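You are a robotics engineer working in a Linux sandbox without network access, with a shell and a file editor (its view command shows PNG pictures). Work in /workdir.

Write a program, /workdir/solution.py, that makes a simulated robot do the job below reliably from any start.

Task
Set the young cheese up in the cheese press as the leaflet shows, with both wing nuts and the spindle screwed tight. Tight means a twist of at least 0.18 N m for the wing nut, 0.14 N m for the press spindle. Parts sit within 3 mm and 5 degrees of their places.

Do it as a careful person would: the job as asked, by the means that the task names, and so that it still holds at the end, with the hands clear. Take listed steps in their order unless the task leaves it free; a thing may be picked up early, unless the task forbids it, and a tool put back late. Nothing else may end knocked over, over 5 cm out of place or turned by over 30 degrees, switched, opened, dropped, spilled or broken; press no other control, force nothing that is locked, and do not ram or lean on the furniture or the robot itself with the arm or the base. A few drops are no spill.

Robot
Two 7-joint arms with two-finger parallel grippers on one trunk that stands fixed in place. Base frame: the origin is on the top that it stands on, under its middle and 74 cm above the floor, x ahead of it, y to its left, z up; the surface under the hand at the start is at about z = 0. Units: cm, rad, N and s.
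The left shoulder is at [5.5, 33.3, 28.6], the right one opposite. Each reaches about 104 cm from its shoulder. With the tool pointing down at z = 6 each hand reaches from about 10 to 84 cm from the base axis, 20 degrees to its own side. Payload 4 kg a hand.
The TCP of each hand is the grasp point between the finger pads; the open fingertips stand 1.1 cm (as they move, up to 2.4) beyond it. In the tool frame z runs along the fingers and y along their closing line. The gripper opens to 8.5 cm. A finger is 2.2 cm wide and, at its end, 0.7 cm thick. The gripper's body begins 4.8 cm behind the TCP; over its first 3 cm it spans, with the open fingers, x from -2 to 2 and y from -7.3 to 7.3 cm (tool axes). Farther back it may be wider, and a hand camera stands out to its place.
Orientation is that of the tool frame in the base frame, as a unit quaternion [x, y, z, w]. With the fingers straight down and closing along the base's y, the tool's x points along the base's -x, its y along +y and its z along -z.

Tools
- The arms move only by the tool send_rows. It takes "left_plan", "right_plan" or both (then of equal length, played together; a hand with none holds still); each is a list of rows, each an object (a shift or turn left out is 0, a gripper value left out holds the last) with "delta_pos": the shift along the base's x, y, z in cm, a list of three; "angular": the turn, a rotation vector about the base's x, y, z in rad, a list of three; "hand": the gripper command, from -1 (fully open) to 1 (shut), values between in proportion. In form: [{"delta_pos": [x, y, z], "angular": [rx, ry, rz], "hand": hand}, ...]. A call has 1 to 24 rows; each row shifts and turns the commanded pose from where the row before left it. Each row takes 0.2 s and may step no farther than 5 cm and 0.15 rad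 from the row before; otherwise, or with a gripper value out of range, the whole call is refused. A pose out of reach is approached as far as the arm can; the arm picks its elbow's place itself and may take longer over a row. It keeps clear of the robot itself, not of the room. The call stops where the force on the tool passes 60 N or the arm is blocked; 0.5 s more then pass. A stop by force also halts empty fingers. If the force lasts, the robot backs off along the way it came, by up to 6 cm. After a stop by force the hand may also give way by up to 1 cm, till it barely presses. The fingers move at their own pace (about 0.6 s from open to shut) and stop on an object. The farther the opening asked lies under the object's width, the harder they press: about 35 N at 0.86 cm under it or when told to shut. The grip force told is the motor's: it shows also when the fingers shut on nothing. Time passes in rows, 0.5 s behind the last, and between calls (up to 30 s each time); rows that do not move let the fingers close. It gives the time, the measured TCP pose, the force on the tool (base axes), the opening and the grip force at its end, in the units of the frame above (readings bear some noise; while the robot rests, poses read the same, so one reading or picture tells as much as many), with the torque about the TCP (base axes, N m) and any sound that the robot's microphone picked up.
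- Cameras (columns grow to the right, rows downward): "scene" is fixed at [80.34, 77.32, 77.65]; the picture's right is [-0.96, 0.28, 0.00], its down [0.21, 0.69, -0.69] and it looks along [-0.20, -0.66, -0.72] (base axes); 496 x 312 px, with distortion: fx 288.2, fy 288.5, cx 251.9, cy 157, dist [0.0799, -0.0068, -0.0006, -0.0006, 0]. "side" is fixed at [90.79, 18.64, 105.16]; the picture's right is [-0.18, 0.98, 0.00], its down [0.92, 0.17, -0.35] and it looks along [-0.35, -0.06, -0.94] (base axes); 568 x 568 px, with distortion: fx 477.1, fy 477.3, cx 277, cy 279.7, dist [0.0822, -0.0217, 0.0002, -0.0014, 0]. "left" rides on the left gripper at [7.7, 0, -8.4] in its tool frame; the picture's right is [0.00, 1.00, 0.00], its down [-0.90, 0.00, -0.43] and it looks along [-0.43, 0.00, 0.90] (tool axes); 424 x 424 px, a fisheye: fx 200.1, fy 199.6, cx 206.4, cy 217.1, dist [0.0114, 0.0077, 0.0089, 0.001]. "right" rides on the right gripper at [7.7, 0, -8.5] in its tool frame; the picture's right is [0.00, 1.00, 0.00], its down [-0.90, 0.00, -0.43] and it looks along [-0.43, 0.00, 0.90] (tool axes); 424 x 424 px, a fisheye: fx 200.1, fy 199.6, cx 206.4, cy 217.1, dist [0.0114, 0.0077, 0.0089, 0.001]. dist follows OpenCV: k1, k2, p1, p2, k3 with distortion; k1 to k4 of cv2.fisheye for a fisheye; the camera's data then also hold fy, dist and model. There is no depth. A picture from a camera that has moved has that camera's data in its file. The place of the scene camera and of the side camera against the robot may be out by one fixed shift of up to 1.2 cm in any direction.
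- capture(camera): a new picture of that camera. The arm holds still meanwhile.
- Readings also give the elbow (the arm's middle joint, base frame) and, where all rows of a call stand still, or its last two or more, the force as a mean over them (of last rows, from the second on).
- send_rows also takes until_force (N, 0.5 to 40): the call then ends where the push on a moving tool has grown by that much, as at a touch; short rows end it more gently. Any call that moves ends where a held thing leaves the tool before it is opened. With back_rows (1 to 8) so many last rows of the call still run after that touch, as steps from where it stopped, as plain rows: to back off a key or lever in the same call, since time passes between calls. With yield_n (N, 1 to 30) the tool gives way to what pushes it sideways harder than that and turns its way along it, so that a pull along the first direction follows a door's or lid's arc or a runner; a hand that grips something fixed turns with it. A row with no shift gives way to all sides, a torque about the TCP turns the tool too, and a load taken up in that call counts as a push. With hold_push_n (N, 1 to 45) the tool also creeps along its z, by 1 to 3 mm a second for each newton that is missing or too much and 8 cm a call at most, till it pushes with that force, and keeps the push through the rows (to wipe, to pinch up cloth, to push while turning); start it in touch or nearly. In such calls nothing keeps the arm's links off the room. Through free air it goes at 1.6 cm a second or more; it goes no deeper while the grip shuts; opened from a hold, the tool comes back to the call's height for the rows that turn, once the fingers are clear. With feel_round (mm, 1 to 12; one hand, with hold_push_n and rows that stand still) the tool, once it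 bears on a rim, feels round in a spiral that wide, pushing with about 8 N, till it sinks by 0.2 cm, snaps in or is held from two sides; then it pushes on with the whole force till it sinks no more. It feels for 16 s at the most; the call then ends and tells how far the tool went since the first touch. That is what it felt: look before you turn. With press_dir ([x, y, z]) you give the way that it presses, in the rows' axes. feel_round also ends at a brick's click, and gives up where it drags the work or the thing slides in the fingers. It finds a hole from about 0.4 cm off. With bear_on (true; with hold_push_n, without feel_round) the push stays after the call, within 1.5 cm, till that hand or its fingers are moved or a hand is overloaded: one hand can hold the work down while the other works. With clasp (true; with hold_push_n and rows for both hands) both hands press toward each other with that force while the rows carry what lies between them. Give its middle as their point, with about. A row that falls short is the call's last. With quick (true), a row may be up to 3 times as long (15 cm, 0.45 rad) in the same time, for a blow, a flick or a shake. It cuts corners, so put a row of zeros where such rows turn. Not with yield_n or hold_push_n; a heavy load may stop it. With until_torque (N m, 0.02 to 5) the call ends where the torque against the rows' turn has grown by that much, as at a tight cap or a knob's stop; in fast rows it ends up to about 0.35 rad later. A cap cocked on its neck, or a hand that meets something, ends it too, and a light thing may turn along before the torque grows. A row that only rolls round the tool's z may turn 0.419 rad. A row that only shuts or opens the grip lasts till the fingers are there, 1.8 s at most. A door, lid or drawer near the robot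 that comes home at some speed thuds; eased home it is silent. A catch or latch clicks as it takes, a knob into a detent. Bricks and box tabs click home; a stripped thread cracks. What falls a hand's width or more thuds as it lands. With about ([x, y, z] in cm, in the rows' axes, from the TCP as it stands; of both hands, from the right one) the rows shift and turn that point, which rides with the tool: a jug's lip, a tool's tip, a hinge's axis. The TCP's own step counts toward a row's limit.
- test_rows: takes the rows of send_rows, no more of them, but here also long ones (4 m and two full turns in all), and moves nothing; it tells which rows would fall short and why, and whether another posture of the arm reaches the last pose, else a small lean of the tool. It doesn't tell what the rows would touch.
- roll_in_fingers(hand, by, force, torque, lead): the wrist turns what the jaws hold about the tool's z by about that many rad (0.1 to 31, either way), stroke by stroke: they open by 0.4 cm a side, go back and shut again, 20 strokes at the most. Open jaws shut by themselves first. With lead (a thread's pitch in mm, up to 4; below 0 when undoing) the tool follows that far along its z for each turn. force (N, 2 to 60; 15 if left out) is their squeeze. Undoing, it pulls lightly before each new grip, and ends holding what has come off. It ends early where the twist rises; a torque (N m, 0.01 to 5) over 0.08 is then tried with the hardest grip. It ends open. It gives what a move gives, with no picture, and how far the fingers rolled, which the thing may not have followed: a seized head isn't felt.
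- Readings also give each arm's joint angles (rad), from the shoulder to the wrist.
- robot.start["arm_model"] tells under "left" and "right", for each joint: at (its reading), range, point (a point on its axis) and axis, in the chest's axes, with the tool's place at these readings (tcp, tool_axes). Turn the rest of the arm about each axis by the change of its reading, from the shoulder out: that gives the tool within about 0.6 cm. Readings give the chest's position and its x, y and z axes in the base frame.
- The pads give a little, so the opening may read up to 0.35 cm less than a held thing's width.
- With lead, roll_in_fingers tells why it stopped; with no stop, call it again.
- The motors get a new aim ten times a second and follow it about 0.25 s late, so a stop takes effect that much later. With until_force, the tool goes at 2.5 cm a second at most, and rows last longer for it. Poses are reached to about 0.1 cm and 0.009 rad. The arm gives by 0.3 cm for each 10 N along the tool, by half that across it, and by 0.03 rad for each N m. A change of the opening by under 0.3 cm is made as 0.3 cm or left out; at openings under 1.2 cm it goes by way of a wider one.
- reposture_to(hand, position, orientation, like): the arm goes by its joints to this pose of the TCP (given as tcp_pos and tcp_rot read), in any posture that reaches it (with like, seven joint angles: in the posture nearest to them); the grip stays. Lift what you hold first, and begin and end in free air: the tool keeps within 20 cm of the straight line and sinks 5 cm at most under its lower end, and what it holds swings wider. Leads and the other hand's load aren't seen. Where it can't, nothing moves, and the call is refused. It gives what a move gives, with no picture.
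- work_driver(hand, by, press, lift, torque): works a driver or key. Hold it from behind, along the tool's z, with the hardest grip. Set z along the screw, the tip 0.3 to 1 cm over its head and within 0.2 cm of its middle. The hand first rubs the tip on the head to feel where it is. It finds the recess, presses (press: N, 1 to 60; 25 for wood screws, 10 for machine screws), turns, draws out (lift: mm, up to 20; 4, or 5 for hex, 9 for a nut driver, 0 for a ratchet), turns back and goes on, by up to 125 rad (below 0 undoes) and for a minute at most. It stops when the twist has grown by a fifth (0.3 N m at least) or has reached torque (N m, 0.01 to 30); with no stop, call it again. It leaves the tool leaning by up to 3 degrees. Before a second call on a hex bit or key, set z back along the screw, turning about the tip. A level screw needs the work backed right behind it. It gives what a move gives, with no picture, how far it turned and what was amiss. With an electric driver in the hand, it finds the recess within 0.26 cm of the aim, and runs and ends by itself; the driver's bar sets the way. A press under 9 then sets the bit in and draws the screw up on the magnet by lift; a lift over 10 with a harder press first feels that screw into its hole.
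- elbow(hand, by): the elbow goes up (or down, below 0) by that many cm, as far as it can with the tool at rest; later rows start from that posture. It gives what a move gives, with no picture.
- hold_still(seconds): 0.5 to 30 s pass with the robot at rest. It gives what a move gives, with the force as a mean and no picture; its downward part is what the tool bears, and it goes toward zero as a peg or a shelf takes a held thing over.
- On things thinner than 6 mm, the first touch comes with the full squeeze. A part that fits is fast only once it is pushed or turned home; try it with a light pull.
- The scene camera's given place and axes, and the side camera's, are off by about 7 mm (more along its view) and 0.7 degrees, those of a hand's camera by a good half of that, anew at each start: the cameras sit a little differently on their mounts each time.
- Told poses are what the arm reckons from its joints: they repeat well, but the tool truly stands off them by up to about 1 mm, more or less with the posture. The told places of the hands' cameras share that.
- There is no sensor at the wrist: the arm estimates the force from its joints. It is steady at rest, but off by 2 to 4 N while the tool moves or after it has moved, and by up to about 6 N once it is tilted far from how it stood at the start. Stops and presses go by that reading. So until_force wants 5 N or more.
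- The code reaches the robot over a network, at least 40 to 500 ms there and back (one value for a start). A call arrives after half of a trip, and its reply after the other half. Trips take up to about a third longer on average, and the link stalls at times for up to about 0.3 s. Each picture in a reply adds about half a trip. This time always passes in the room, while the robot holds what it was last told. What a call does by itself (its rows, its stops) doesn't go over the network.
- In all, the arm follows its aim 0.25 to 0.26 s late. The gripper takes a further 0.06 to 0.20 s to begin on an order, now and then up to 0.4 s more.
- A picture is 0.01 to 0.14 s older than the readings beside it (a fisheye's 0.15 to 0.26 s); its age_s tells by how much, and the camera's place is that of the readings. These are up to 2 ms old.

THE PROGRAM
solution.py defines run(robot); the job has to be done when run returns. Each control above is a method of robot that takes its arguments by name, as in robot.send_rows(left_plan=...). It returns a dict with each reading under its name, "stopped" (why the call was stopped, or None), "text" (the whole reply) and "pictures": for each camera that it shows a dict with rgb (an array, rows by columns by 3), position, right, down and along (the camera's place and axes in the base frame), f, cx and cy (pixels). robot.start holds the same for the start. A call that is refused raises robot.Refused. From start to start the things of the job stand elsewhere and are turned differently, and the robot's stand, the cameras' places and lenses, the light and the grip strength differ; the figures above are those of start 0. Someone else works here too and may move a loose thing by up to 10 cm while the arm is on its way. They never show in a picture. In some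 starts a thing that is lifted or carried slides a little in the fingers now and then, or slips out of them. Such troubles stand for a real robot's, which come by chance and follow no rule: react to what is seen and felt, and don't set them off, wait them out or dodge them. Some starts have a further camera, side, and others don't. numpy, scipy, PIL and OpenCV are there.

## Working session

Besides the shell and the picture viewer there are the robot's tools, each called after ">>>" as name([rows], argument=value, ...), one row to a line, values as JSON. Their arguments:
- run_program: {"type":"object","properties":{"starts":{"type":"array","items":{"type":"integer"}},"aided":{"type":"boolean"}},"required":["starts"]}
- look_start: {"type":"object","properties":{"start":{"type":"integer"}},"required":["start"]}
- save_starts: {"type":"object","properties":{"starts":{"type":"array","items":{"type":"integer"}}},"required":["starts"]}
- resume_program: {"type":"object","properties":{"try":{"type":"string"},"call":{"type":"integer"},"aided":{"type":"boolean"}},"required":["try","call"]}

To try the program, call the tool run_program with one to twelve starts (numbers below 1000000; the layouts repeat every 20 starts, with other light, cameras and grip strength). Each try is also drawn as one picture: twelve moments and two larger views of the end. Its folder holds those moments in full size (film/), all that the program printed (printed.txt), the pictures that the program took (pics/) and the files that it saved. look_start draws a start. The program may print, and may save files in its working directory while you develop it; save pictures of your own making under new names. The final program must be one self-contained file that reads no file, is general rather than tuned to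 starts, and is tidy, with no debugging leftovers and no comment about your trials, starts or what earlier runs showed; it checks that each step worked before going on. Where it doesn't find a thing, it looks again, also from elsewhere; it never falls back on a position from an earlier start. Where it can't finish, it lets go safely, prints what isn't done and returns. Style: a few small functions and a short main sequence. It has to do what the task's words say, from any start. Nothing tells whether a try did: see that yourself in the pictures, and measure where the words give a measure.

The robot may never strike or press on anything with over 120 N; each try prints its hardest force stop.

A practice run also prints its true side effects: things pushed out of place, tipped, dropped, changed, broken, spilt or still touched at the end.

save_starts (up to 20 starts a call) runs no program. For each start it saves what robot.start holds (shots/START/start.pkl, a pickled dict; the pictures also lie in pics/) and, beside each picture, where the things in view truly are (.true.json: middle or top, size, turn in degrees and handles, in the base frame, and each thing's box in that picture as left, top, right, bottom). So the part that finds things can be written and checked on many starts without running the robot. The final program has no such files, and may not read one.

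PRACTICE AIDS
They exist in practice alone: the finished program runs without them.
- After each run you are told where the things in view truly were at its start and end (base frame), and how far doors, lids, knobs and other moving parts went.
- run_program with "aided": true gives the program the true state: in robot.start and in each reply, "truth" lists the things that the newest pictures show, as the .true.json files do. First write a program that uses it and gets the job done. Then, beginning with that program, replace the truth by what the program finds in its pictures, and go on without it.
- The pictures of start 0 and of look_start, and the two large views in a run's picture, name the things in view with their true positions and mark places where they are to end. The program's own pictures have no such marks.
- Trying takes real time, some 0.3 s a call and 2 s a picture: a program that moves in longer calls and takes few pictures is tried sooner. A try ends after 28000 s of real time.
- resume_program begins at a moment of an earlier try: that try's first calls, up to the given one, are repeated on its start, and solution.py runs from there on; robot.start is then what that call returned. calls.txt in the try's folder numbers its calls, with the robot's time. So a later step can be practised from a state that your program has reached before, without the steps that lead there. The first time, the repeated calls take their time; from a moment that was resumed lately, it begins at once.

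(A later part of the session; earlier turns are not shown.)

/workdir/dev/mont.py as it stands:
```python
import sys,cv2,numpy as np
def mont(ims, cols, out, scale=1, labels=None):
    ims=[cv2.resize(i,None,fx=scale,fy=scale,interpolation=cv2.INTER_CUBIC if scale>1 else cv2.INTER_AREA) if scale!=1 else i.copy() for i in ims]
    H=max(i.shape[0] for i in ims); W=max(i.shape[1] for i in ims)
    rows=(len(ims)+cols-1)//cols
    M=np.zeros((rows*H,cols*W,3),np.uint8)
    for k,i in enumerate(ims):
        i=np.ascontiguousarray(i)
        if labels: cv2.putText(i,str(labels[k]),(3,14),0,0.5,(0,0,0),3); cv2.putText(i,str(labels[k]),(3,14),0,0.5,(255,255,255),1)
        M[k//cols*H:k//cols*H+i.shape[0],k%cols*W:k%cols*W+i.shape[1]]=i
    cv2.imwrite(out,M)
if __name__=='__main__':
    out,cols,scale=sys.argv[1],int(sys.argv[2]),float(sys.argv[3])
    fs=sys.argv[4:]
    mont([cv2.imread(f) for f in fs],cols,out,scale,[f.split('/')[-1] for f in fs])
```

```bash
cd /workdir && cat src/1_geometry.py src/2_things.py
```

```text
"""Sets the young cheese up in the cheese press, as the leaflet shows.

Things are found by laying the outlines of their shapes on the edges in the hand cameras' pictures.
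Lengths are in cm and a pose is a 4 x 4 matrix. A thing's own frame has its origin in the middle of
its underside, and its z along the axis that ends up vertical.
"""
from dataclasses import dataclass
from itertools import product

import cv2
import numpy as np
from numpy.lib.stride_tricks import sliding_window_view
from numpy.linalg import inv, norm
from scipy.ndimage import gaussian_filter, maximum_filter
from scipy.spatial import ConvexHull
from scipy.spatial.transform import Rotation

X, Y, Z = np.eye(3)


class Setback(Exception):
    """A step did not work out, and may be tried again."""


# ---------------------------------------------------------------- geometry

def pose(place=(0, 0, 0), spin=(0, 0, 0)):
    """The pose of a place and a rotation vector."""
    at = np.eye(4)
    at[:3, :3], at[:3, 3] = cv2.Rodrigues(np.asarray(spin, float))[0], place
    return at


def spin_of(at):
    return Rotation.from_matrix(at[:3, :3]).as_rotvec()


def apply(at, points):
    return points @ at[:3, :3].T + at[:3, 3]


def unit(v):
    return v / (norm(v, axis=-1, keepdims=True) + 1e-12)


def wrap(angle, period=2 * np.pi):
    return (angle + period / 2) % period - period / 2


def heading(v):
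    return np.arctan2(v[1], v[0])


def swing(a, b):
    """The shortest rotation vector that turns direction a into direction b."""
    return unit(np.cross(a, b)) * np.arctan2(norm(np.cross(a, b)), a @ b)


def tilt(at):
    return np.degrees(np.arccos(np.clip(at[2, 2], -1, 1)))


def aimed(place, z, x):
    """The pose at place whose z lies along z, and whose x lies as near to x as it can."""
    at, y = pose(place), unit(np.cross(z, x))
    at[:3, :3] = np.column_stack([np.cross(y, unit(z)), y, unit(z)])
    return at


def downward(place, yaw):
    """A tool pose with the fingers straight down and the camera toward yaw."""
    return pose(place, yaw * Z) @ pose(spin=np.pi * X)


def box(xs, ys, zs):
    return np.array(list(product(xs, ys, zs)), float)


def lathe(*profile, x=0, sides=32):
    """The corners of a turned piece, from the (radius, height) pairs of its profile."""
    a = (np.arange(sides) + 0.5) * 2 * np.pi / sides
    return np.vstack([np.c_[x + r * np.cos(a), r * np.sin(a), np.full(sides, z)] for r, z in profile])


def around(piece, count, first=0):
    return [apply(pose(spin=(first + 2 * np.pi * k / count) * Z), piece) for k in range(count)]


def hull_edges(piece, step):
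    """Rows of point, tangent, the normals of the two faces, length and sharpness, along all edges."""
    hull = ConvexHull(piece)
    normals = hull.equations[:, :3]
    for i, k in np.ndindex(hull.neighbors.shape):
        j = hull.neighbors[i, k]
        bend = normals[i] @ normals[j]
        if j > i and bend < 0.9999:
            a, b = piece[np.delete(hull.simplices[i], k)]
            n = max(1, round(norm(b - a) / step))
            for t in (np.arange(n) + 0.5) / n:
                yield [*(a + t * (b - a)), *unit(b - a), *normals[i], *normals[j], norm(b - a) / n, bend < 0.9]


def rim_edges(x, radius, z, up, step):
    """The same rows for the rim of a hole in a face that looks up (1) or down (-1)."""
    n = round(2 * np.pi * radius / step)
    for a in np.arange(n) * 2 * np.pi / n:
        c, s = np.cos(a), np.sin(a)
        yield [x + radius * c, radius * s, z, -s, c, 0, 0, 0, up, 0, 0, up, 2 * np.pi * radius / n, True]


class Solid:
    """Convex pieces that block the view."""

    def __init__(self, pieces):
        self.planes = [np.unique(ConvexHull(piece).equations.round(6), axis=0) for piece in pieces]

    def hides(self, points, eye):
        hidden = np.zeros(len(points), bool)
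        for planes in self.planes:
            rate = (eye - points) @ planes[:, :3].T + 1e-9
            cut = -(points @ planes[:, :3].T + planes[:, 3] + 0.02) / rate
            hidden |= np.where(rate < 0, cut, 0).max(1) < np.where(rate > 0, cut, 1).min(1)
        return hidden


class Shape(Solid):
    """Convex pieces and the rims of holes, with points along their edges and over their faces."""

    def __init__(self, pieces, rims=(), step=0.2, walls=None):
        super().__init__(walls or pieces)
        rows = [row for piece in pieces for row in hull_edges(piece, step)]
        rows += [row for rim in rims for row in rim_edges(*rim, step)]
        self.points, self.tangents, *self.faces, rest = np.hsplit(np.array(rows, float), [3, 6, 9, 12])
        self.lengths, self.sharp = rest[:, 0], rest[:, 1] > 0
        self.corners = np.vstack(pieces)
        mix = np.random.default_rng(0).dirichlet
        inside = [mix(np.full(len(p), 2 / len(p)), int(ConvexHull(p).area)) @ p for p in pieces]
        self.cloud = np.vstack([self.corners, self.points[::5], *inside])
        self.middle = np.vstack(inside)[:, 2].mean() * Z
        self.radius = norm(self.corners - self.middle, axis=1).max()

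    def outline(self, eye):
        """The indices of the edge points that show from eye."""
        front, back = [((eye - self.points) * normals).sum(1) > 0 for normals in self.faces]
        shown = np.flatnonzero((front != back) | (front & self.sharp))
        return shown[~self.hides(self.points[shown], eye)]


# ---------------------------------------------------------------- the things

@dataclass(eq=False)
class Thing:
    name: str
    shape: Shape
    colour: tuple  # logs of red over green, green over blue and brightness, against the table's
    spread: tuple  # how far each of those may be off
    patch: float  # about half the radius of the patch that has this colour
    period: float = 0  # the turn about its axis after which it looks the same; 0 if it is round
    rests: tuple = ((0, 0, 0),)  # the ways it may lie, as rotation vectors in degrees
    at: np.ndarray = None


@dataclass(eq=False)
class Part(Thing):
    grip: tuple = None  # held along its axis: the fingertips' height on it, and its width there
    pinch: tuple = None  # held from the side: the same
    seat: tuple = None  # its place in the press: along the line of the posts, and up
    entry: float = 0  # the height of its underside where it starts to go in
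    tips_above: float = 0  # how low the fingertips may go with it
    lead: float = 0  # the pitch of its thread
    soft: bool = False
    fitted: bool = False


def wing_nut(side):
    wing = np.array([(x, y, z) for x, z in ((.8, .28), (2, 1.17), (2, 2.1), (1.2, 2.1), (.8, 1.3)) for y in (-.18, .18)])
    shape = Shape([lathe((.9, 0), (.9, 1.2), sides=24), *around(wing, 2)], [(0, .4, 1.2, 1), (0, .4, 0, -1)], 0.12)
    rests = (0, 0, 0), (0, 20, 0), (20, 0, 0), (0, 48, 0), (90, 0, 0), (128, 0, 0), (180, 0, 0)
    return Part('wing nut', shape, BRASS, (.25, .5, .7), .8, np.pi, rests,
                grip=(.3, 1.8), pinch=(1.6, 4), seat=(7 * side, 13.8), entry=15, lead=.125)


BRASS = .3, 1.05, -.35
ANY_WAY = (0, 0, 0), (15, 0, 0), (90, 0, 0)
POSTS = [lathe((r, z0), (r, z1), x=x, sides=20) for x in (-7, 7) for r, z0, z1 in ((.71, 1.8, 12.2), (.33, 12.2, 15))]
PEGS = around(box((3.03, 3.76), (-.46, .46), (1.8, 3.4)), 4, np.pi / 4)
STAVES = around(np.array([(r, r * y, z) for r in (2.5, 2.8) for y in (-.2, .2) for z in (0, 5.58)]), 16)
SHEET = np.array([(x, y, z) for x, z in ((9.6, 0), (9.4, 0), (-9.4, 26.5), (-9.6, 26.5)) for y in (-21, 21)])
KNOB = lathe((2.2, 5.9), (2.5, 6.2), (2.5, 7.4), (2.2, 7.7), sides=8)

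PRESS = Thing('press', Shape([box((-9.2, 9.2), (-6, 6), (.2, 1.5)), *POSTS, *PEGS], [(0, 5.21, 2.24, 1)], 0.3),
              (-.35, -.37, -.5), (.2, .2, .6), 4, np.pi)
LEAFLET = Thing('leaflet', Shape([SHEET], step=1), (.08, -.08, .05), (.05, .06, .3), 8, 2 * np.pi)
DISC = Part('draining disc', Shape([lathe((2.9, 0), (2.9, .8))]), (.16, .27, -.05), (.08, .15, .3), 1.5, rests=ANY_WAY[:2],
            grip=(.3, 5.8), pinch=(.4, 5.8), seat=(0, 1.8), entry=3.4, tips_above=3.5)
MOULD = Part('mould', Shape([lathe((2.9, 0), (2.9, 5.6))], [(0, 2.52, 5.6, 1), (0, 2.52, 0, -1)], walls=STAVES),
             (.08, -.06, -.15), (.05, .06, .4), 1.5, rests=ANY_WAY, grip=(3.2, 5.8), pinch=(2.2, 5.8), seat=(0, 2.6), entry=3.4)
CHEESE = Part('cheese', Shape([lathe((2.15, 0), (2.4, .25), (2.4, 4.15), (2.15, 4.4))]), (.09, .4, 0), (.06, .25, .3), 1.4,
              rests=ANY_WAY, grip=(3.1, 4.8), pinch=(1.8, 4.8), seat=(0, 2.6), entry=8.2, tips_above=8.45, soft=True)
FOLLOWER = Part('follower', Shape([lathe((2.45, 0), (2.45, 1.2)), lathe((1.17, 1.2), (1.17, 3.9))], [(0, .8, 3.9, 1)]),
                (.25, .65, -.2), (.12, .3, .4), 1.3, rests=(*ANY_WAY[:2], (115, 0, 0), (180, 0, 0)),
                grip=(1.8, 2.35), pinch=(.6, 4.9), seat=(0, 7), entry=8.2)
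CROSSBAR = Part('crossbar', Shape([box((-7, 7), (-1.1, 1.1), (0, 1.6)), lathe((1.6, 0), (1.6, 1.6)),
                                   *around(lathe((1.4, 0), (1.4, 1.6), x=7), 2)],
                                  [(-7, .45, 1.6, 1), (0, .55, 1.6, 1), (7, .45, 1.6, 1)]),
                BRASS, (.25, .5, .7), 1, np.pi, grip=(.25, 3.2), seat=(0, 12.2), entry=15)
NUTS = wing_nut(-1), wing_nut(1)
SPINDLE = Part('spindle', Shape([KNOB, lathe((.43, 0), (.43, 5.9), sides=20)], step=0.15), (1.1, .1, -1.1), (.35, .3, .7), 1.4,
               np.pi / 4, ((0, 0, 0), (73, 0, 0), (90, 0, 0), (180, 0, 0)),
               grip=(5.9, 4.62), pinch=(3.8, .9), seat=(0, 10.45), entry=13.8, lead=.15)
PARTS = DISC, MOULD, CHEESE, FOLLOWER, CROSSBAR, *NUTS, SPINDLE
THINGS = PRESS, LEAFLET, *PARTS


def reach_of_tips(width):
    """How far the fingertips stand beyond the TCP at this opening."""
    return np.sqrt(5.715 ** 2 - (width / 2 - 0.5) ** 2) - 3.2


def gripper_boxes(width):
    """The gripper as boxes in the tool frame: lowest and highest corners; the camera comes last."""
    tip, half, span = reach_of_tips(width), width / 2, 6.6 + 0.11 * width
    return np.array([[[-1.1, half, -1], [1.1, half + 0.75, tip]], [[-1.1, -half - 0.75, -1], [1.1, -half, tip]],
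                     [[-1.1, half, -3], [1.1, half + 1.4, tip - 0.6]], [[-1.1, -half - 1.4, -3], [1.1, -half, tip - 0.6]],
                     [[-2, half, -5], [2, half + 3.2, tip - 3.7]], [[-2, -half - 3.2, -5], [2, -half, tip - 3.7]],
                     [[-2, -span, -10], [2, span, -4.5]], [[-5.6, -3.8, -16], [3.8, 3.8, -8.3]],
                     [[-4.6, -4.6, -35], [8.3, 4.6, -15]], [[3.8, -1.7, -12], [10, 1.7, -8.2]]])


PAD_SIDE = [(1.11, -2.68)] + [(.55 + .56 * np.cos(a), .52 + .56 * np.sin(a)) for a in np.linspace(0, np.pi / 2, 5)]
OPEN_PADS = Shape(around(np.array([(s * x, y, z) for x, z in PAD_SIDE for s in (-1, 1) for y in (4.31, 4.95)]), 2), step=0.12)
```

```bash
cd /workdir && cat src/3_vision.py dev/core.py dev/motion.py
```

```text
# ---------------------------------------------------------------- vision

class View:
    """A picture from a hand camera, with the (solid, pose) pairs that block parts of it."""

    def __init__(self, hand, picture, blockers=()):
        self.hand, self.blockers, self.rgb = hand, list(blockers), picture['rgb']
        self.told = aimed(picture['position'], np.array(picture['along']), np.array(picture['right']))
        self.focal, self.centre = np.array([picture['f'], picture['fy']]), np.array([picture['cx'], picture['cy']])
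        self.lens = [*picture['dist'][::-1], 1]
        self.image = cv2.GaussianBlur(np.log(self.rgb.astype(np.float32) + 60), (0, 0), 0.6)
        gx, gy = (cv2.Scharr(self.image, -1, *order, scale=1 / 32) for order in ((1, 0), (0, 1)))
        squares = ((gx + 1j * gy) ** 2).sum(2)
        self.edges = (squares / (abs(squares) + 0.02 ** 2)).astype(np.complex64)

    @property
    def camera(self):
        return self.told @ self.hand.mount

    def project(self, points):
        p = apply(inv(self.camera), points)
        angle = np.arctan2(norm(p[..., :2], axis=-1), p[..., 2])
        return unit(p[..., :2]) * (angle * np.polyval(self.lens, angle ** 2))[..., None] * self.focal + self.centre

    def shows(self, points, blockers=()):
        shown = norm((self.project(points) - self.centre) / self.focal, axis=1) < 0.98
        for solid, at in [*self.blockers, *blockers]:
            local = apply(inv(at), np.vstack([points[shown], self.camera[:3, 3]]))
            shown[shown] = ~solid.hides(local[:-1], local[-1])
        return shown

    def outline(self, shape, at, blockers=()):
        """For the visible edge points of a shape: their places, their pixels, the normals of the
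        outline in the picture, the pixels gained per cm along each base axis, and their lengths."""
        eye = self.camera[:3, 3]
        i = shape.outline(apply(inv(at), eye))
        i = i[self.shows(apply(at, shape.points[i]), blockers)]
        points = apply(at, shape.points[i])
        across = np.cross(unit(points - eye), shape.tangents[i] @ at[:3, :3].T)
        pixels = self.project(points)
        rate = (self.project(points + 0.01 * unit(across)) - pixels) / 0.01
        gains = unit(across) * norm(rate, axis=1, keepdims=True)
        return points, pixels, unit(rate), gains, shape.lengths[i] * norm(across, axis=1)

    def seek(self, pixels, normals, reach):
        """How far along each normal the likeliest edge lies, and how clear it is (0 to 1)."""
        steps = np.arange(-2 * reach - 1, 2 * reach + 1.1, 0.5)
        profiles = sample(self.image, pixels[:, None] + steps[:, None] * normals[:, None], cv2.INTER_CUBIC)
        slope = norm(profiles[:, 2:] - profiles[:, :-2], axis=2)
        before, here, after, steps = slope[:, :-2], slope[:, 1:-1], slope[:, 2:], steps[2:-2]
        merit = ((here > before) & (here >= after)) * np.minimum(here, 0.3) * np.exp(-0.5 * (steps / reach) ** 2)
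        best = np.arange(len(pixels)), merit.argmax(1)
        a, b, c = before[best], here[best], after[best]
        offsets = steps[best[1]] + np.clip(0.25 * (a - c) / (a - 2 * b + c - 1e-9), -0.5, 0.5)
        return offsets, np.minimum(b / 0.12, 1) * (merit[best] > 0)


def sample(image, pixels, mode=cv2.INTER_LINEAR):
    return cv2.remap(image, pixels.astype(np.float32), None, mode)


def doubled(normals):
    """Directions as complex numbers that agree with View.edges where an edge lies across them."""
    return (normals[:, 0] - 1j * normals[:, 1]) ** 2


def misfits(view, shape, at, reach, axes=np.eye(3), blockers=()):
    """A row for each visible edge point: the pixels it moves as the shape shifts along and turns about
    the axes, the same as the camera does, how far off the edge in the picture lies, and how clear it is."""
    points, pixels, normals, gains, _ = view.outline(shape, at, blockers)
    if not len(points):
        return np.zeros((1, 14))
    eye, camera = view.camera[:3, 3], view.camera[:3, :3]
    return np.column_stack([gains @ axes, np.cross(points - apply(at, shape.middle), gains) @ axes,
                            -gains @ camera, np.cross(gains, points - eye) @ camera,
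                            *view.seek(pixels, normals, reach)])


def best_step(rows, slack, moved, reach):
    """The step that removes the misfits, heedless of outliers, and held back by what slack is left."""
    n, slack = len(slack), np.array(slack) + 1e-6
    rates, offsets, clear, step = rows[:, :n], rows[:, 12], rows[:, 13], np.zeros(n)
    for _ in range(5):
        weighted = rates.T * clear / (1 + (2 * (offsets - rates @ step) / reach) ** 2)
        step = np.linalg.solve(weighted @ rates + np.diag(slack ** -2), weighted @ offsets - moved / slack ** 2)
    return step


def nudged(shape, at, step, axes=np.eye(3)):
    pivot = apply(at, shape.middle)
    return pose(pivot + axes @ step[:3], axes @ step[3:6]) @ pose(-pivot) @ at


def refine(shape, at, views, slack, axes=np.eye(3), blockers=(), reaches=(4, 3, 2, 1.5, 1, 1)):
    """The pose near at that lays the outline on the views' edges; slack tells how far it may
    shift along the axes and turn about them."""
    moved = np.zeros(6)
    for reach in reaches:
        step = best_step(np.vstack([misfits(v, shape, at, reach, axes, blockers) for v in views]), slack, moved, reach)
        at, moved = nudged(shape, at, step, axes), moved + step
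    return at


def agreement(shape, at, views, blockers=()):
    """How well the outline agrees with the views' edges (1 at best), and the weight of that evidence."""
    total, length = 0, 1e-6
    for view in views:
        _, pixels, normals, _, lengths = view.outline(shape, at, blockers)
        columns, rows = pixels.round().astype(int).clip(0, len(view.edges) - 1).T
        total += lengths @ (view.edges[rows, columns] * doubled(normals)).real
        length += lengths.sum()
    return total / length, total - 0.35 * length


def shift_scorer(view, spot, shifts, cell):
    """A function that scores a shape's outline in the view for each of the shifts from a pose near spot."""
    zoom = min(1, norm(spot - view.camera[:3, 3]) / view.focal[0] / cell)
    jumps = ((view.project(spot + shifts) - view.project(spot)) * zoom).round().astype(int).clip(-40, 40)
    margin = abs(jumps).max()
    small = cv2.resize(view.edges.view(np.float32).reshape(*view.edges.shape, 2), None, None, zoom, zoom, cv2.INTER_AREA)
    small = cv2.GaussianBlur(small, (0, 0), 0.7)
    windows = sliding_window_view(np.pad(small.view(np.complex64)[..., 0], margin), (2 * margin + 1,) * 2)

    def scores(shape, at, blockers):
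        _, pixels, normals, _, lengths = view.outline(shape, at, blockers)
        columns, rows = ((pixels + 0.5) * zoom).astype(int).clip(0, len(small) - 1).T
        sums = np.tensordot((lengths * doubled(normals)).astype(np.complex64), windows[rows, columns], 1).real
        return sums[jumps[:, 1] + margin, jumps[:, 0] + margin], lengths.sum()
    return scores


def search(shape, families, views, shifts, cell, slack, axes=np.eye(3), blockers=()):
    """Tries each pose of each family at all shifts, refines the family's best ones, and
    returns the pose with most evidence and its agreement."""
    spot = apply(families[0][0], shape.middle)
    scorers, found = [shift_scorer(view, spot, shifts, cell) for view in views], []
    for family in families:
        tries = []
        for at in family:
            sums, length = map(sum, zip(*(scores(shape, at, blockers) for scores in scorers)))
            tries.append((sums.max() / np.sqrt(length + 1), pose(shifts[sums.argmax()]) @ at))
        for _, at in sorted(tries, key=lambda t: -t[0])[:2]:
            at = refine(shape, at, views, slack, axes, blockers, (3, 2, 1.5, 1))
            found.append((*agreement(shape, at, views, blockers), at))
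    fit, _, at = max(found, key=lambda f: f[1])
    return at, fit


def lying_poses(thing, rest, spot, cell):
    """The poses in which a thing may lie on spot in one of its ways, at all headings."""
    lying = pose(spin=np.radians(rest))
    period = 2 * np.pi if any(rest) else thing.period
    count = max(1, round(period * thing.shape.radius / cell / 3))
    for yaw in np.arange(count) * period / count:
        at = pose(spin=yaw * Z) @ lying
        yield pose(spot - [*apply(at, thing.shape.middle)[:2], apply(at, thing.shape.corners)[:, 2].min()]) @ at


def locate(thing, spot, views, blockers=()):
    """The pose of a thing that rests near spot, or up to 2 cm above it, and its agreement."""
    loose, cell = isinstance(thing, Part), max(0.2, thing.shape.radius / 35)
    steps = np.arange(-16, 17) * cell
    shifts = box(steps, steps, np.arange(0, 2.1, 0.4) if loose else [0])
    families = [list(lying_poses(thing, rest, spot, cell)) for rest in thing.rests]
    slack = (1, 1, .5, .2, .2, .2) if loose else (2, 2, 0, 0, 0, .2)
    return search(thing.shape, families, views, shifts, cell, slack, blockers=blockers)


def table_map(view, height, blockers=()):
    """The view's colours (as in Thing.colour) and edge strength on the grid; NaN where it doesn't show."""
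    points = GRID + height * Z
    pixels = view.project(points)
    red, green, blue = np.log(sample(view.rgb, pixels) + 10.0).transpose(2, 0, 1)
    values = np.dstack([red - green, green - blue, green, sample(abs(view.edges), pixels)])
    values[~view.shows(points.reshape(-1, 3), blockers).reshape(red.shape)] = np.nan
    return values - [*view.hand.tint, 0]


def table_tint(views):
    """The table's colour in these views: it is the greenest of the large surfaces."""
    middle = (abs(GRID[..., :2] - [50, 0]) < [18, 55]).all(2)
    colours = np.vstack([table_map(view, 0)[middle, :3] for view in views])
    low, high = np.nanpercentile(colours[:, 0], (15, 35))
    return np.median(colours[(low <= colours[:, 0]) & (colours[:, 0] <= high)], axis=0)


def likeness(maps, colour, spread):
    return mean_seen(np.exp(-0.5 * (((maps[..., :3] - colour) / spread) ** 2).sum(-1)))


def mean_seen(maps):
    return np.nansum(maps, 0) / (np.isfinite(maps).sum(0) + 0.3)


def table_top(maps):
    """The mask of the grid's cells that lie on the table."""
    bare = (gaussian_filter(likeness(maps, 0, (.04, .05, .4)), 4) > 0.35).astype(np.uint8)
    return cv2.fillConvexPoly(bare, cv2.convexHull(cv2.findNonZero(bare)), 1) > 0


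def spots(thing, maps, allowed):
    """The places where a patch of the thing's colour stands out, the likeliest first."""
    size = thing.patch / GRID_STEP
    alike, busy = likeness(maps, thing.colour, thing.spread) * allowed, mean_seen(maps[..., 3])
    patches = (gaussian_filter(alike, size) - gaussian_filter(alike, 2.5 * size)) * gaussian_filter(busy, size)
    peaks = (patches == maximum_filter(patches, round(4 * size))) & allowed
    return GRID[peaks][np.argsort(-patches[peaks])]


GRID_STEP = 0.35
GRID = np.stack(np.meshgrid(np.arange(5, 85, GRID_STEP), np.arange(-70, 70, GRID_STEP), [0]), -1)[:, :, 0]
import glob, os, pickle, types, time
_root = os.path.dirname(os.path.dirname(os.path.abspath(__file__)))
for _f in sorted(glob.glob(_root+'/src/*.py')): exec(compile(open(_f).read(), _f, 'exec'))
from mont import mont
np.set_printoptions(suppress=True, linewidth=170, precision=2)
class FakeHand:
    def __init__(s): s.mount = np.eye(4); s.tint = np.zeros(3)
def grip_solid(w): return Solid([box(*b.T) for b in gripper_boxes(w)[:-1]])
def dataset(pat='runs/012_start*'):
    out = {}
    for f in sorted(glob.glob(pat)):
        d = pickle.load(open(f+'/log.pkl','rb')); d['hands'] = {'left':FakeHand(),'right':FakeHand()}; S = grip_solid(8.5)
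        for l in d['log']:
            T = np.eye(4); T[:3,:3] = l['R']; T[:3,3] = l['p']; l['tool'] = T
            l['view'] = View(d['hands'][l['side']], l['pic'], [(S, T)])
        for side in ('left','right'):
            L = [l for l in d['log'] if l['side']==side]; M = [inv(l['tool'])@l['view'].told for l in L]
            C = pose(np.mean([m[:3,3] for m in M],0), np.mean([spin_of(m) for m in M],0))
            for l in L: l['tool'] = l['view'].told@inv(C)
        out[int(f.split('start')[-1])] = d
    return out
def draw(view, shape, at, blockers=(), size=300, half=None, dots=True):
    U = view.project(apply(at, shape.corners)); c = (U.min(0)+U.max(0))/2; half = half or min(212, (U.max(0)-U.min(0)).max()/2+6)
    k = size/(2*half); M = np.array([[k,0,-k*(c[0]-half)],[0,k,-k*(c[1]-half)]])
    im = cv2.warpAffine(np.ascontiguousarray(view.rgb[:,:,::-1]), M, (size,size), flags=cv2.INTER_CUBIC)
    if dots:
        for q in view.outline(shape, at, blockers)[1]@M[:,:2].T+M[:,2]: cv2.circle(im,(int(q[0]*8),int(q[1]*8)),6,(255,0,255),-1,cv2.LINE_AA,3)
    return im
def fit_dims(make, dims, items, fixed=(), reach=1.0):
    """one GN step on dimensions; items = [(view, pose, blockers)]"""
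    from scipy.spatial import cKDTree
    S = make(**dims); keys = [k for k in dims if k not in fixed]; f = lambda s: np.c_[s.points, s.faces[0]+s.faces[1], np.abs(s.tangents)]
    Ds = []
    for k in keys:
        S2 = make(**{**dims, k: dims[k]+0.003}); D = S2.points[cKDTree(f(S2)).query(f(S))[1]]-S.points
        D -= S.tangents*(D*S.tangents).sum(1)[:,None]; D[norm(D,axis=1)>0.012] = 0; Ds.append(D/0.003)
    tree = cKDTree(S.points); J=[]; d=[]; w=[]
    for view, at, bl in items:
        P,u,n,g,_ = view.outline(S, at, bl)
        if not len(P): continue
        i = tree.query(apply(inv(at),P))[1]; a,b = view.seek(u,n,reach); d.append(a); w.append(b)
        J.append(np.array([(D[i]*(g@at[:3,:3])).sum(1) for D in Ds]).T)
    J=np.vstack(J); d=np.concatenate(d); w0=np.concatenate(w); dz=np.zeros(len(keys))
    for _ in range(5):
        W=J.T*w0/(1+(2*(d-J@dz)/reach)**2); dz=np.linalg.solve(W@J+np.eye(len(keys))*400, W@d)
    return {**dims, **{k: dims[k]+v for k,v in zip(keys,dz)}}, np.median(np.abs(d))
NAMES={'press':'cheese press','leaflet':'cheese press leaflet','mould':'cheese mould','cheese':'young cheese','follower':'wooden follower','spindle':'press spindle'}
def truths(T,thing): return [t for t in T if t['name']==NAMES.get(thing.name,thing.name)]
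def centre(thing,at): c=thing.shape.corners; return apply(at,(c.min(0)+c.max(0))/2)
def nearest_truth(T,thing,at): return min(truths(T,thing),key=lambda t:norm(t['centre']-centre(thing,at)))
import numpy as np, cv2, pickle
from scipy.spatial.transform import Rotation
X, Y, Z = np.eye(3)
def turn(v): return cv2.Rodrigues(np.asarray(v, float))[0]
def rotvec(R): return Rotation.from_matrix(R).as_rotvec()
def unit(v): return v / (np.linalg.norm(v) + 1e-12)
def wrap(a, period=2*np.pi): return (a + period/2) % period - period/2
def heading(v): return np.arctan2(v[1], v[0])
def swing(a, b):
    return unit(np.cross(a, b)) * np.arctan2(np.linalg.norm(np.cross(a, b)), a @ b)
def down(yaw): return turn(yaw*Z) @ np.diag([1., -1, -1])
class Hand:
    def __init__(self, robot, side):
        self.robot, self.side = robot, side
        self.out = 1 if side == 'left' else -1
        self.note(robot.start)
    def note(self, reply):
        self.reply = reply
        self.p = np.array(reply[self.side + '_tcp_pos'])
        self.R = Rotation.from_quat(reply[self.side + '_tcp_rot']).as_matrix()
        self.width = reply[self.side + '_grip_width']
    def ahead(self, p): return heading(p - [6, 33*self.out, 0])
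    def send(self, rows, **options):
        for i in range(0, len(rows), 24):
            self.note(self.robot.send_rows(**{self.side + '_plan': rows[i:i+24]}, **options))
            if self.reply['stopped']: print('STOP', self.reply['stopped']); break
        return self.reply['stopped']
    def split(self, p, R):
        lean = swing(-Z, R[:, 2])
        return np.r_[p, lean, self.ahead(p) + wrap(heading(turn(-lean) @ R[:, 0]) - self.ahead(p))]
    def path(self, p, R, step=4.5):
        a, b = self.split(self.p, self.R), self.split(p, R)
        d = b - a
        n = int(1.5*max(np.linalg.norm(d[:3])/step, (np.linalg.norm(d[3:6]) + abs(d[6]))/0.145)) + 1
        s = np.linspace(0, 1, n + 1)
        way = [(q[:3], turn(q[3:6]) @ down(q[6])) for q in a + np.outer(s*s*(3 - 2*s), d)]
        return [{'delta_pos': (p1 - p0).tolist(), 'angular': rotvec(R1 @ R0.T).tolist()} for (p0, R0), (p1, R1) in zip(way, way[1:])]
    def move(self, p, R=None, step=4.5):
        p = np.asarray(p, float); R = self.R if R is None else R
        self.send(self.path(p, R, step) + [{}])
        e = np.linalg.norm(self.p - p)
        if e > 0.4: print('short', self.side, p.round(1), e.round(2))
    def home(self):
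        self.move([self.p[0], self.p[1], max(self.p[2], 30)])
        self.note(self.robot.reposture_to(hand=self.side, position=[46, 33*self.out, 30], orientation=[1, 0, 0, 0], like=[0, .25, 0, 1.6, 0, 1.29, 0]))
```

```bash
cd /workdir && cat dev/f1.py; echo ------; cat dev/f2.py; echo ------; cat dev/g5.py; echo ------; cat dev/e10.py; echo -----; cat dev/e9.py; echo; echo -----; cat dev/e5.py; echo ----; cat dev/mont.py; cat dev/lay.py
```

```text
from core import *
D=dataset(); ranks={}
for s,d in D.items():
    V=[l['view'] for l in d['log'] if l['tag']=='survey']; VV=V+[l['view'] for l in d['log'] if l['tag']=='cal'][0:8:2]
    for h in d['hands'].values(): h.tint=table_tint([v for v in V if v.hand is h])
    t=truths(d['truth'],LEAFLET)[0]; L=pose([*t['centre'][:2],0],np.radians(t['yaw']-90)*Z)
    m0=np.array([table_map(v,13) for v in VV]); m1=np.array([table_map(v,2,[(LEAFLET.shape,L)]) for v in VV]); row=[]; top=table_top(m1)
    for th in THINGS[:8]+THINGS[9:]:
        S=spots(th,m0,top|True) if th is LEAFLET else spots(th,m1,top)
        for t in truths(d['truth'],th):
            e=norm(S[:,:2]-t['centre'][:2],axis=1); k=np.flatnonzero(e<(18 if th is LEAFLET else 4.5))
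            row.append('%s %s'%(th.name[:4],'%d(%.1f)'%(k[0],e[k[0]]) if len(k) else '--'))
    print(s,' '.join(row), GRID[top].min(0)[:2].round(), GRID[top].max(0)[:2].round())
------
from core import *
import warnings; warnings.simplefilter('ignore')
D=dataset('runs/012_start3[01]'); ims=[]
for s,d in D.items():
    V=[l['view'] for l in d['log'] if l['tag']=='survey']; VV=V+[l['view'] for l in d['log'] if l['tag']=='cal'][0:8:2]
    for h in d['hands'].values(): h.tint=table_tint([v for v in V if v.hand is h])
    m0=np.array([table_colours(v)-v.hand.tint for v in VV]); m=np.nan_to_num(np.nanmedian(m0,0),nan=-0)
    ims.append(np.clip(np.dstack([m[...,2]-m[...,1],m[...,2],m[...,2]+m[...,0]])*150+190,0,255).astype(np.uint8))
    for th in (LEAFLET,MOULD,FOLLOWER,NUTS[0]):
        l=np.exp(-0.5*(((m0-th.colour)/th.spread)**2).sum(-1)); l=np.nansum(l,0)/(np.isfinite(l).sum(0)+.3)
        im=np.ascontiguousarray(np.dstack([np.clip(l*400,0,255).astype(np.uint8)]*3))
        for k,p in enumerate(spots(th,m0,8)): cv2.putText(im,str(k),(int((p[0]-10)/.3),int((p[1]+68)/.3)),0,.45,(0,0,255),1)
        ims.append(im)
mont(ims,5,'tmp/a.png',1.2)
------
from core import *
import sys
D = dataset()
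S = Shape([box((-9.2,9.2),(-6,6),(0.2,1.5))]+[lathe((.71,1.8),(.71,12.2),x=x,sides=20) for x in(-7,7)]+[lathe((.33,12.2),(.33,15.03),x=x,sides=20) for x in(-7,7)]
      +around(box((3.03,3.76),(-.46,.46),(1.8,3.4)),4,np.pi/4), rims=[(0,5.21,2.24,1)], step=0.3)
def pads(hw,tip,base,half,out,r,mid):
    prof=[(hw,base)]+[(hw-r+r*np.cos(a),tip-r+r*np.sin(a)) for a in np.linspace(0,np.pi/2,5)]
    P=[np.array([(s*x,y,z) for x,z in prof for s in(-1,1) for y in ys]) for ys in ((half,out),)]
    S=Shape([q for p in P for q in around(p,2)],step=.12)
    k=(abs(abs(S.points[:,1])-half)<1e-6)&(S.points[:,0]>hw-1e-6); S.points[k,1]+=np.sign(S.points[k,1])*mid
    if len(sys.argv)>1: S.sharp[:]=False; k=S.points[:,2]<base+1e-6; S.faces[0][k]=S.faces[1][k]
    return S
dims=dict(hw=1.1,tip=1.1,base=-2.68,half=4.27,out=4.95,r=.45,mid=0.1)
SL=[1,1,0,0,0,.1,.5,.5,.5,.01,.01,.01]; G=[]
for s,d in D.items():
    t=[t for t in d['truth'] if t['name']=='cheese press'][0]
    for side in ('left','right'):
        L=[l for l in d['log'] if l['side']==side and l['tag'] in('cal',)]
        for l in L: l['bare']=View(d['hands'][side],l['pic'])
        G.append([s,side,L,pose([*t['centre'][:2],0],np.radians(t['yaw'])*Z),t])
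def calib(g,F,reaches,usepads=1):
    s,side,L,at,t=g; h=L[0]['view'].hand; moved=np.r_[np.zeros(6),h.mount[:3,3],spin_of(h.mount)]
    for reach in reaches:
        a=np.vstack([misfits(l['view'],S,at,reach) for l in L]); b=np.vstack([misfits(l['bare'],F,l['tool'],reach) for l in L])*np.r_[np.zeros(6),np.ones(7),usepads]
        step=best_step(np.vstack([a,b]),SL,moved,reach); moved+=step; at=nudged(S,at,step); h.mount=h.mount@pose(step[6:9],step[9:])
    g[3]=at; return np.median(abs(a[:,12])),np.median(abs(b[:,12]))
for g in G: calib(g,pads(**dims),(5,4,3,2,1.5,1),0)
for it in range(8):
    dims,med=fit_dims(pads,dims,[(l['bare'],l['tool'],()) for g in G for l in g[2]],fixed=(),reach=2.5 if it<2 else 1)
    F=pads(**dims); R=[calib(g,F,(3,2,1.5,1) if it==0 else (1,1)) for g in G]
    if it in (0,4,7): print(round(med,3),{k:round(float(v),3) for k,v in dims.items()},np.mean(R,0))
for (s,side,L,at,t),r in list(zip(G,R))[:0]: m=L[0]['view'].hand.mount; print(s,side[0],np.array(r),at[:2,3]-t['centre'][:2],m[:3,3],np.degrees(spin_of(m)),L[0]['width'])
M=np.array([np.r_[g[2][0]['view'].hand.mount[:3,3],np.degrees(spin_of(g[2][0]['view'].hand.mount))] for g in G]); print(M.mean(0),M.std(0))
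mont([draw(g[2][1]['bare'],F,g[2][1]['tool'],size=520,half=110)[150:370] for g in G[:6]],3,'tmp/a.png')
------
def tip(w): return 1.15 + np.sqrt(5.715**2 - (w/2-0.5)**2) - 4.31
def frame(z, x):
    z = unit(z); y = unit(np.cross(z, x)); return np.stack([np.cross(y, z), y, z], 1)
def run(robot):
    A, B = Hand(robot, 'left'), Hand(robot, 'right')
    r = robot.hold_still(seconds=0.5); A.note(r); B.note(r)
    def tr(*names):
        T = robot.capture(camera='side')['truth']
        out = [t for t in T if t['name'] in names]
        print('  T', [(t['name'][-7:], t['centre'], t['yaw'], t['tilt']) for t in out]); return out
    def grip(h, w): h.send([{'hand': float(np.clip(1-w/4.25,-1,1))}, {}])
    def say(h, tag=''):
        k = h.reply; print(tag, 'z %.2f'%h.p[2], 'yaw %.2f'%heading(h.R[:,0]), k[h.side+'_force'], k[h.side+'_wrist_torque'][2], h.width, 'STOP' if k['stopped'] else '')
    def screw(h, lead, wide, n):
        for k in range(n):
            if k: h.send([{'hand':1-wide/4.25},{}]+[{'angular':[0,0,np.pi/8]}]*8+[{},{'hand':1},{}])
            t0 = h.reply[h.side+'_wrist_torque'][2]
            rows = [{'angular':[0,0,-np.pi/16], 'delta_pos':[0,0,-lead/32]}]*16
            h.note(robot.send_rows(**{h.side+'_plan': rows}, until_torque=0.3, **({} if k else {'hold_push_n':4}))); 
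            if k%4==0 or h.reply['stopped']: say(h, '%d %.2f'%(k,t0))
            if h.reply['stopped']: return True
    P = np.array([44.3,12.87,0]); ax = turn(np.radians(-96.5)*Z)[:,0]
    for n, yaw, s in (([52.9,29.46,0.8], 43, -7), ([58.3,52.0,0.8], 72, 7)):
        n = np.array(n); S = P + s*ax; R = down(np.radians(yaw)); off = 0.3+tip(1.8)
        A.move(np.r_[n[:2],24], R); grip(A, 4); A.move(n+Z*8, R); A.move(n+Z*off, R); grip(A, 0); A.move(n+Z*22)
        R = down(A.ahead(S)+1.5); A.move(S+Z*22, R); A.move(S+Z*(15.4+off), R)
        if A.width < 1: return
        A.send(A.path(S+Z*(13.6+off), R, 0.3), until_force=6); say(A,'down')
        screw(A, 0.125, 4.9, 18)
        for k in range(3): A.send([{'angular':[0,0,-0.03]}]); say(A)
        grip(A, 4); A.move(A.p+Z*8); tr('wing nut', 'cheese press')
    t = tr('press spindle')[0]; c = np.array(t['centre']); a = turn(np.radians(-72)*Z) @ -X
    base = c - 3.85*a
    R = frame(-Z, a); g = base + 4.0*a + Z*(tip(0.9)-1.0)
    A.move(g+Z*22, R); grip(A, 3); A.move(g+Z*3, R); A.move(g, R); grip(A, 0); A.move(g+Z*22)
    held_p, held_a = A.R.T @ (base + Z*22 - A.p), A.R.T @ a
    H = np.array([52, 25, 22.])
    RA = frame([0,-1,-1], [0,-1,1]); A.move(H, RA)
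    a = A.R @ held_a; base = A.p + A.R @ held_p
    RB = frame(-a, X); g = base + a*(5.9+tip(4.6))
    B.move(B.p+Z*10); grip(B, 7); B.move(g+a*10+Z*3, RB); B.move(g+a*4, RB); B.move(g, RB, 1)
    grip(B, 0); say(B); grip(A, 3); A.move(A.p - 8*A.R[:,2])
    A.move([46,40,30], down(0))
    off = 5.9+tip(4.6); R = down(B.ahead(P)+1.5)
    B.move(B.p+Z*5); B.move(P+Z*(off+18), R); B.move(P+Z*(off+14.5), R)
    B.send(B.path(P+Z*(off+9), R, 0.5), until_force=6); say(B, 'down'); tr('press spindle')
    B.send([{'angular':[0,0,-np.pi/16]}]*16, hold_push_n=4); say(B)
    for k in range(22):
        B.send([{'hand':-0.5},{}]+[{'angular':[0,0,np.pi/8]}]*8+[{},{'hand':1},{}]); t0 = B.reply['right_wrist_torque'][2]
        B.send([{'angular':[0,0,-np.pi/16], 'delta_pos':[0,0,-.125/32]}]*16, until_torque=0.3); say(B, '%d %.2f'%(k,t0))
        if k%4==3 or B.reply['stopped']: t = tr('press spindle','cheese press','wooden follower')
        if B.reply['stopped']: break
    for k in range(6): B.send([{'angular':[0,0,-0.05]}]); say(B)
    grip(B, 7); B.move(B.p+Z*8); tr('press spindle','cheese press','wooden follower')
-----
def tip(w): return 1.15 + np.sqrt(5.715**2 - (w/2-0.5)**2) - 4.31
def frame(z, x):
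    z = unit(z); y = unit(np.cross(z, x)); return np.stack([np.cross(y, z), y, z], 1)
def run(robot):
    A, B = Hand(robot, 'left'), Hand(robot, 'right')
    r = robot.hold_still(seconds=0.5); A.note(r); B.note(r)
    def tr(*names):
        T = robot.capture(camera='side')['truth']
        out = [t for t in T if t['name'] in names]
        print('  T', [(t['name'][-7:], t['centre'], t['yaw'], t['tilt']) for t in out]); return out
    def grip(h, w): h.send([{'hand': float(np.clip(1-w/4.25,-1,1))}, {}]); print('grip', w, h.width, h.reply[h.side+'_finger_force'])
    def say(h, tag=''):
        k = h.reply; print(tag, 't', k['t'], h.p, 'yaw %.2f'%heading(h.R[:,0]), 'F', k[h.side+'_force'], 'T', k[h.side+'_wrist_torque'][2], h.width, k['stopped'] or '')
    P = np.array(tr('cheese press')[0]['centre'])*[1,1,0]; say(A); say(B); tr('crossbar')
    t = tr('press spindle')[0]; c = np.array(t['centre']); a = turn(np.radians(-72)*Z) @ -X
    base = c - 3.85*a
    R = frame(-Z, a); g = base + 4.0*a + Z*(tip(0.9)-1.0)
    A.move(g+Z*22, R); grip(A, 3); A.move(g+Z*3, R); A.move(g, R); grip(A, 0); A.move(g+Z*22)
    held_p, held_a = A.R.T @ (base + Z*22 - A.p), A.R.T @ a
    H = np.array([52, 25, 22.])
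    RA = frame([0,-1,-1], [0,-1,1]); A.move(H, RA); print(A.reply['left_joint angles'])
    a = A.R @ held_a; base = A.p + A.R @ held_p
    RB = frame(-a, X); g = base + a*(5.9+tip(4.6))
    B.move(B.p+Z*10); grip(B, 7); B.move(g+a*10+Z*3, RB); B.move(g+a*4, RB); robot.capture(camera='right'); robot.capture(camera='left'); B.move(g, RB, 1); print(B.reply['right_joint angles'])
    robot.capture(camera='scene'); tr('press spindle'); grip(B, 0); say(B); grip(A, 3); A.move(A.p - 8*A.R[:,2]); robot.capture(camera='right')
    A.move([46,40,30], down(0))
    off = 5.9+tip(4.6); R = down(B.ahead(P)+1.5)
    B.move(B.p+Z*5); B.move(P+Z*(off+18), R); B.move(P+Z*(off+14.5), R); tr('press spindle', 'crossbar', 'wooden follower', 'young cheese'); robot.capture(camera='right')
    B.send(B.path(P+Z*(off+9), R, 0.5), until_force=6); say(B, 'down'); tr('press spindle')
    for k in range(3):
        if k: B.send([{'hand':-0.5},{}]+[{'angular':[0,0,np.pi/8]}]*8+[{},{'hand':1},{},{},{}])
        B.send([{'angular':[0,0,-np.pi/16]}]*16, hold_push_n=4, until_torque=0.3); say(B, k); tr('press spindle','wooden follower')

-----
def run(robot):
    d = Dev(robot)
    d.home('left', [48,36,30]); d.home('right', [48,-30,30])
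    P = np.array([44.3,12.87,0]); a = np.radians(-96.5)
    h = 'right'
    Rp = frame(-Z, head(a+np.pi/4+np.pi/2))
    def pick(name, base, axis, zg, w, ask):
        R = frame(-np.array(axis), head(0)); g = np.array(base) + unit(axis)*(zg+tip(w))
        d.fine(h, np.r_[g[:2], 22], R); d.grip(h, min(8.5,w+2)); d.fine(h, g+unit(axis)*5, R); d.fine(h, g, R); d.grip(h, ask); d.shot(h, name)
        d.fine(h, g+Z*3); d.say(h,'lifted'); d.shot(h, name)
        d.fine(h, np.r_[g[:2], 24]); d.fine(h, P+Z*24, Rp); d.tr(name)
        return zg+tip(w)
    def put(name, zb, off, w):
        d.fine(h, P+Z*(zb+off+2), Rp); d.say(h,'above'); d.shot(h, name)
        d.send(h, d.rows(h, P+Z*(zb+off), Rp, step=0.3), until_force=6); d.say(h,'down'); d.shot(h, name); d.tr(name)
        d.grip(h, w+0.8); d.say(h,'open'); d.fine(h, P+Z*24, Rp); d.shot(h, name); d.tr(name, 'cheese press')
    off = pick('draining disc', [60.28,-13.83,1.6], Z, 0.25, 5.8, 5.5); put('draining disc', 1.6, off, 5.8)
    off = pick('cheese mould', [69.14,-11.49,0.6], [0.184,-0.016,0.983], 3.2, 5.8, 5.5); put('cheese mould', 2.0, off, 5.8)
    off = pick('young cheese', [48.62,-9.52,0.8], Z, 3.0, 4.8, 4.55); put('young cheese', 4.5, off, 4.8)
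    off = pick('wooden follower', [40.5,-23,0.8], Z, 1.8, 2.35, 1.9); put('wooden follower', 6.2, off, 2.35)
    d.go(h, [48,-30,26], rz(np.pi)@DOWN)
    h = 'left'
    b = np.array([61.43,37.55,0.8]); R = frame(-Z, head(np.radians(-86.2))); off = 0.25+tip(3.2)
    d.fine(h, b+Z*12, R); d.grip(h, 5); d.fine(h, b+Z*off, R); d.grip(h, 0); d.fine(h, b+Z*22); d.shot(h,'bar')
    R = frame(-Z, head(a))
    d.fine(h, P+Z*22, R); d.fine(h, P+Z*(15.4+off), R); d.shot(h,'bar'); d.tr('crossbar')
    d.send(h, d.rows(h, P+Z*(11.8+off), R, step=0.3), until_force=8); d.say(h,'down'); d.shot(h,'bar'); d.tr('crossbar')
    d.grip(h, 5); d.fine(h, P+Z*24); d.tr('crossbar','cheese press'); d.shot(h,'bar')
    d.save()
----
import sys,cv2,numpy as np
def mont(ims, cols, out, scale=1, labels=None):
    ims=[cv2.resize(i,None,fx=scale,fy=scale,interpolation=cv2.INTER_CUBIC if scale>1 else cv2.INTER_AREA) if scale!=1 else i.copy() for i in ims]
    H=max(i.shape[0] for i in ims); W=max(i.shape[1] for i in ims)
    rows=(len(ims)+cols-1)//cols
    M=np.zeros((rows*H,cols*W,3),np.uint8)
    for k,i in enumerate(ims):
        i=np.ascontiguousarray(i)
        if labels: cv2.putText(i,str(labels[k]),(3,14),0,0.5,(0,0,0),3); cv2.putText(i,str(labels[k]),(3,14),0,0.5,(255,255,255),1)
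        M[k//cols*H:k//cols*H+i.shape[0],k%cols*W:k%cols*W+i.shape[1]]=i
    cv2.imwrite(out,M)
if __name__=='__main__':
    out,cols,scale=sys.argv[1],int(sys.argv[2]),float(sys.argv[3])
    fs=sys.argv[4:]
    mont([cv2.imread(f) for f in fs],cols,out,scale,[f.split('/')[-1] for f in fs])
import json,glob
short={'cheese press':'P','draining disc':'D','cheese mould':'M','young cheese':'C','wooden follower':'F','crossbar':'B','wing nut':'N','press spindle':'S','cheese press leaflet':'L','mould parts board':'mb','spindle parts board':'sb'}
for s in range(20):
    T={}
    for f in glob.glob(f'shots/{s}/pics/*.true.json'):
        j=json.load(open(f)); j=j if isinstance(j,list) else j.get('things',j)
        for t in j: T[(t['name'],tuple(t['centre']))]=t
    out=[]
    for (n,c),t in sorted(T.items(),key=lambda k:list(short).index(k[0][0]) if k[0][0] in short else 99):
        out.append('%s(%.0f,%.0f,%.1f%s%s)'%(short.get(n,n),*c,' y%.0f'%t['yaw'] if n in('cheese press','crossbar','press spindle','cheese press leaflet') else '',' t%.0f'%t['tilt'] if abs(t['tilt'])>2 else ''))
    print(s,' '.join(out))
print(t)
```

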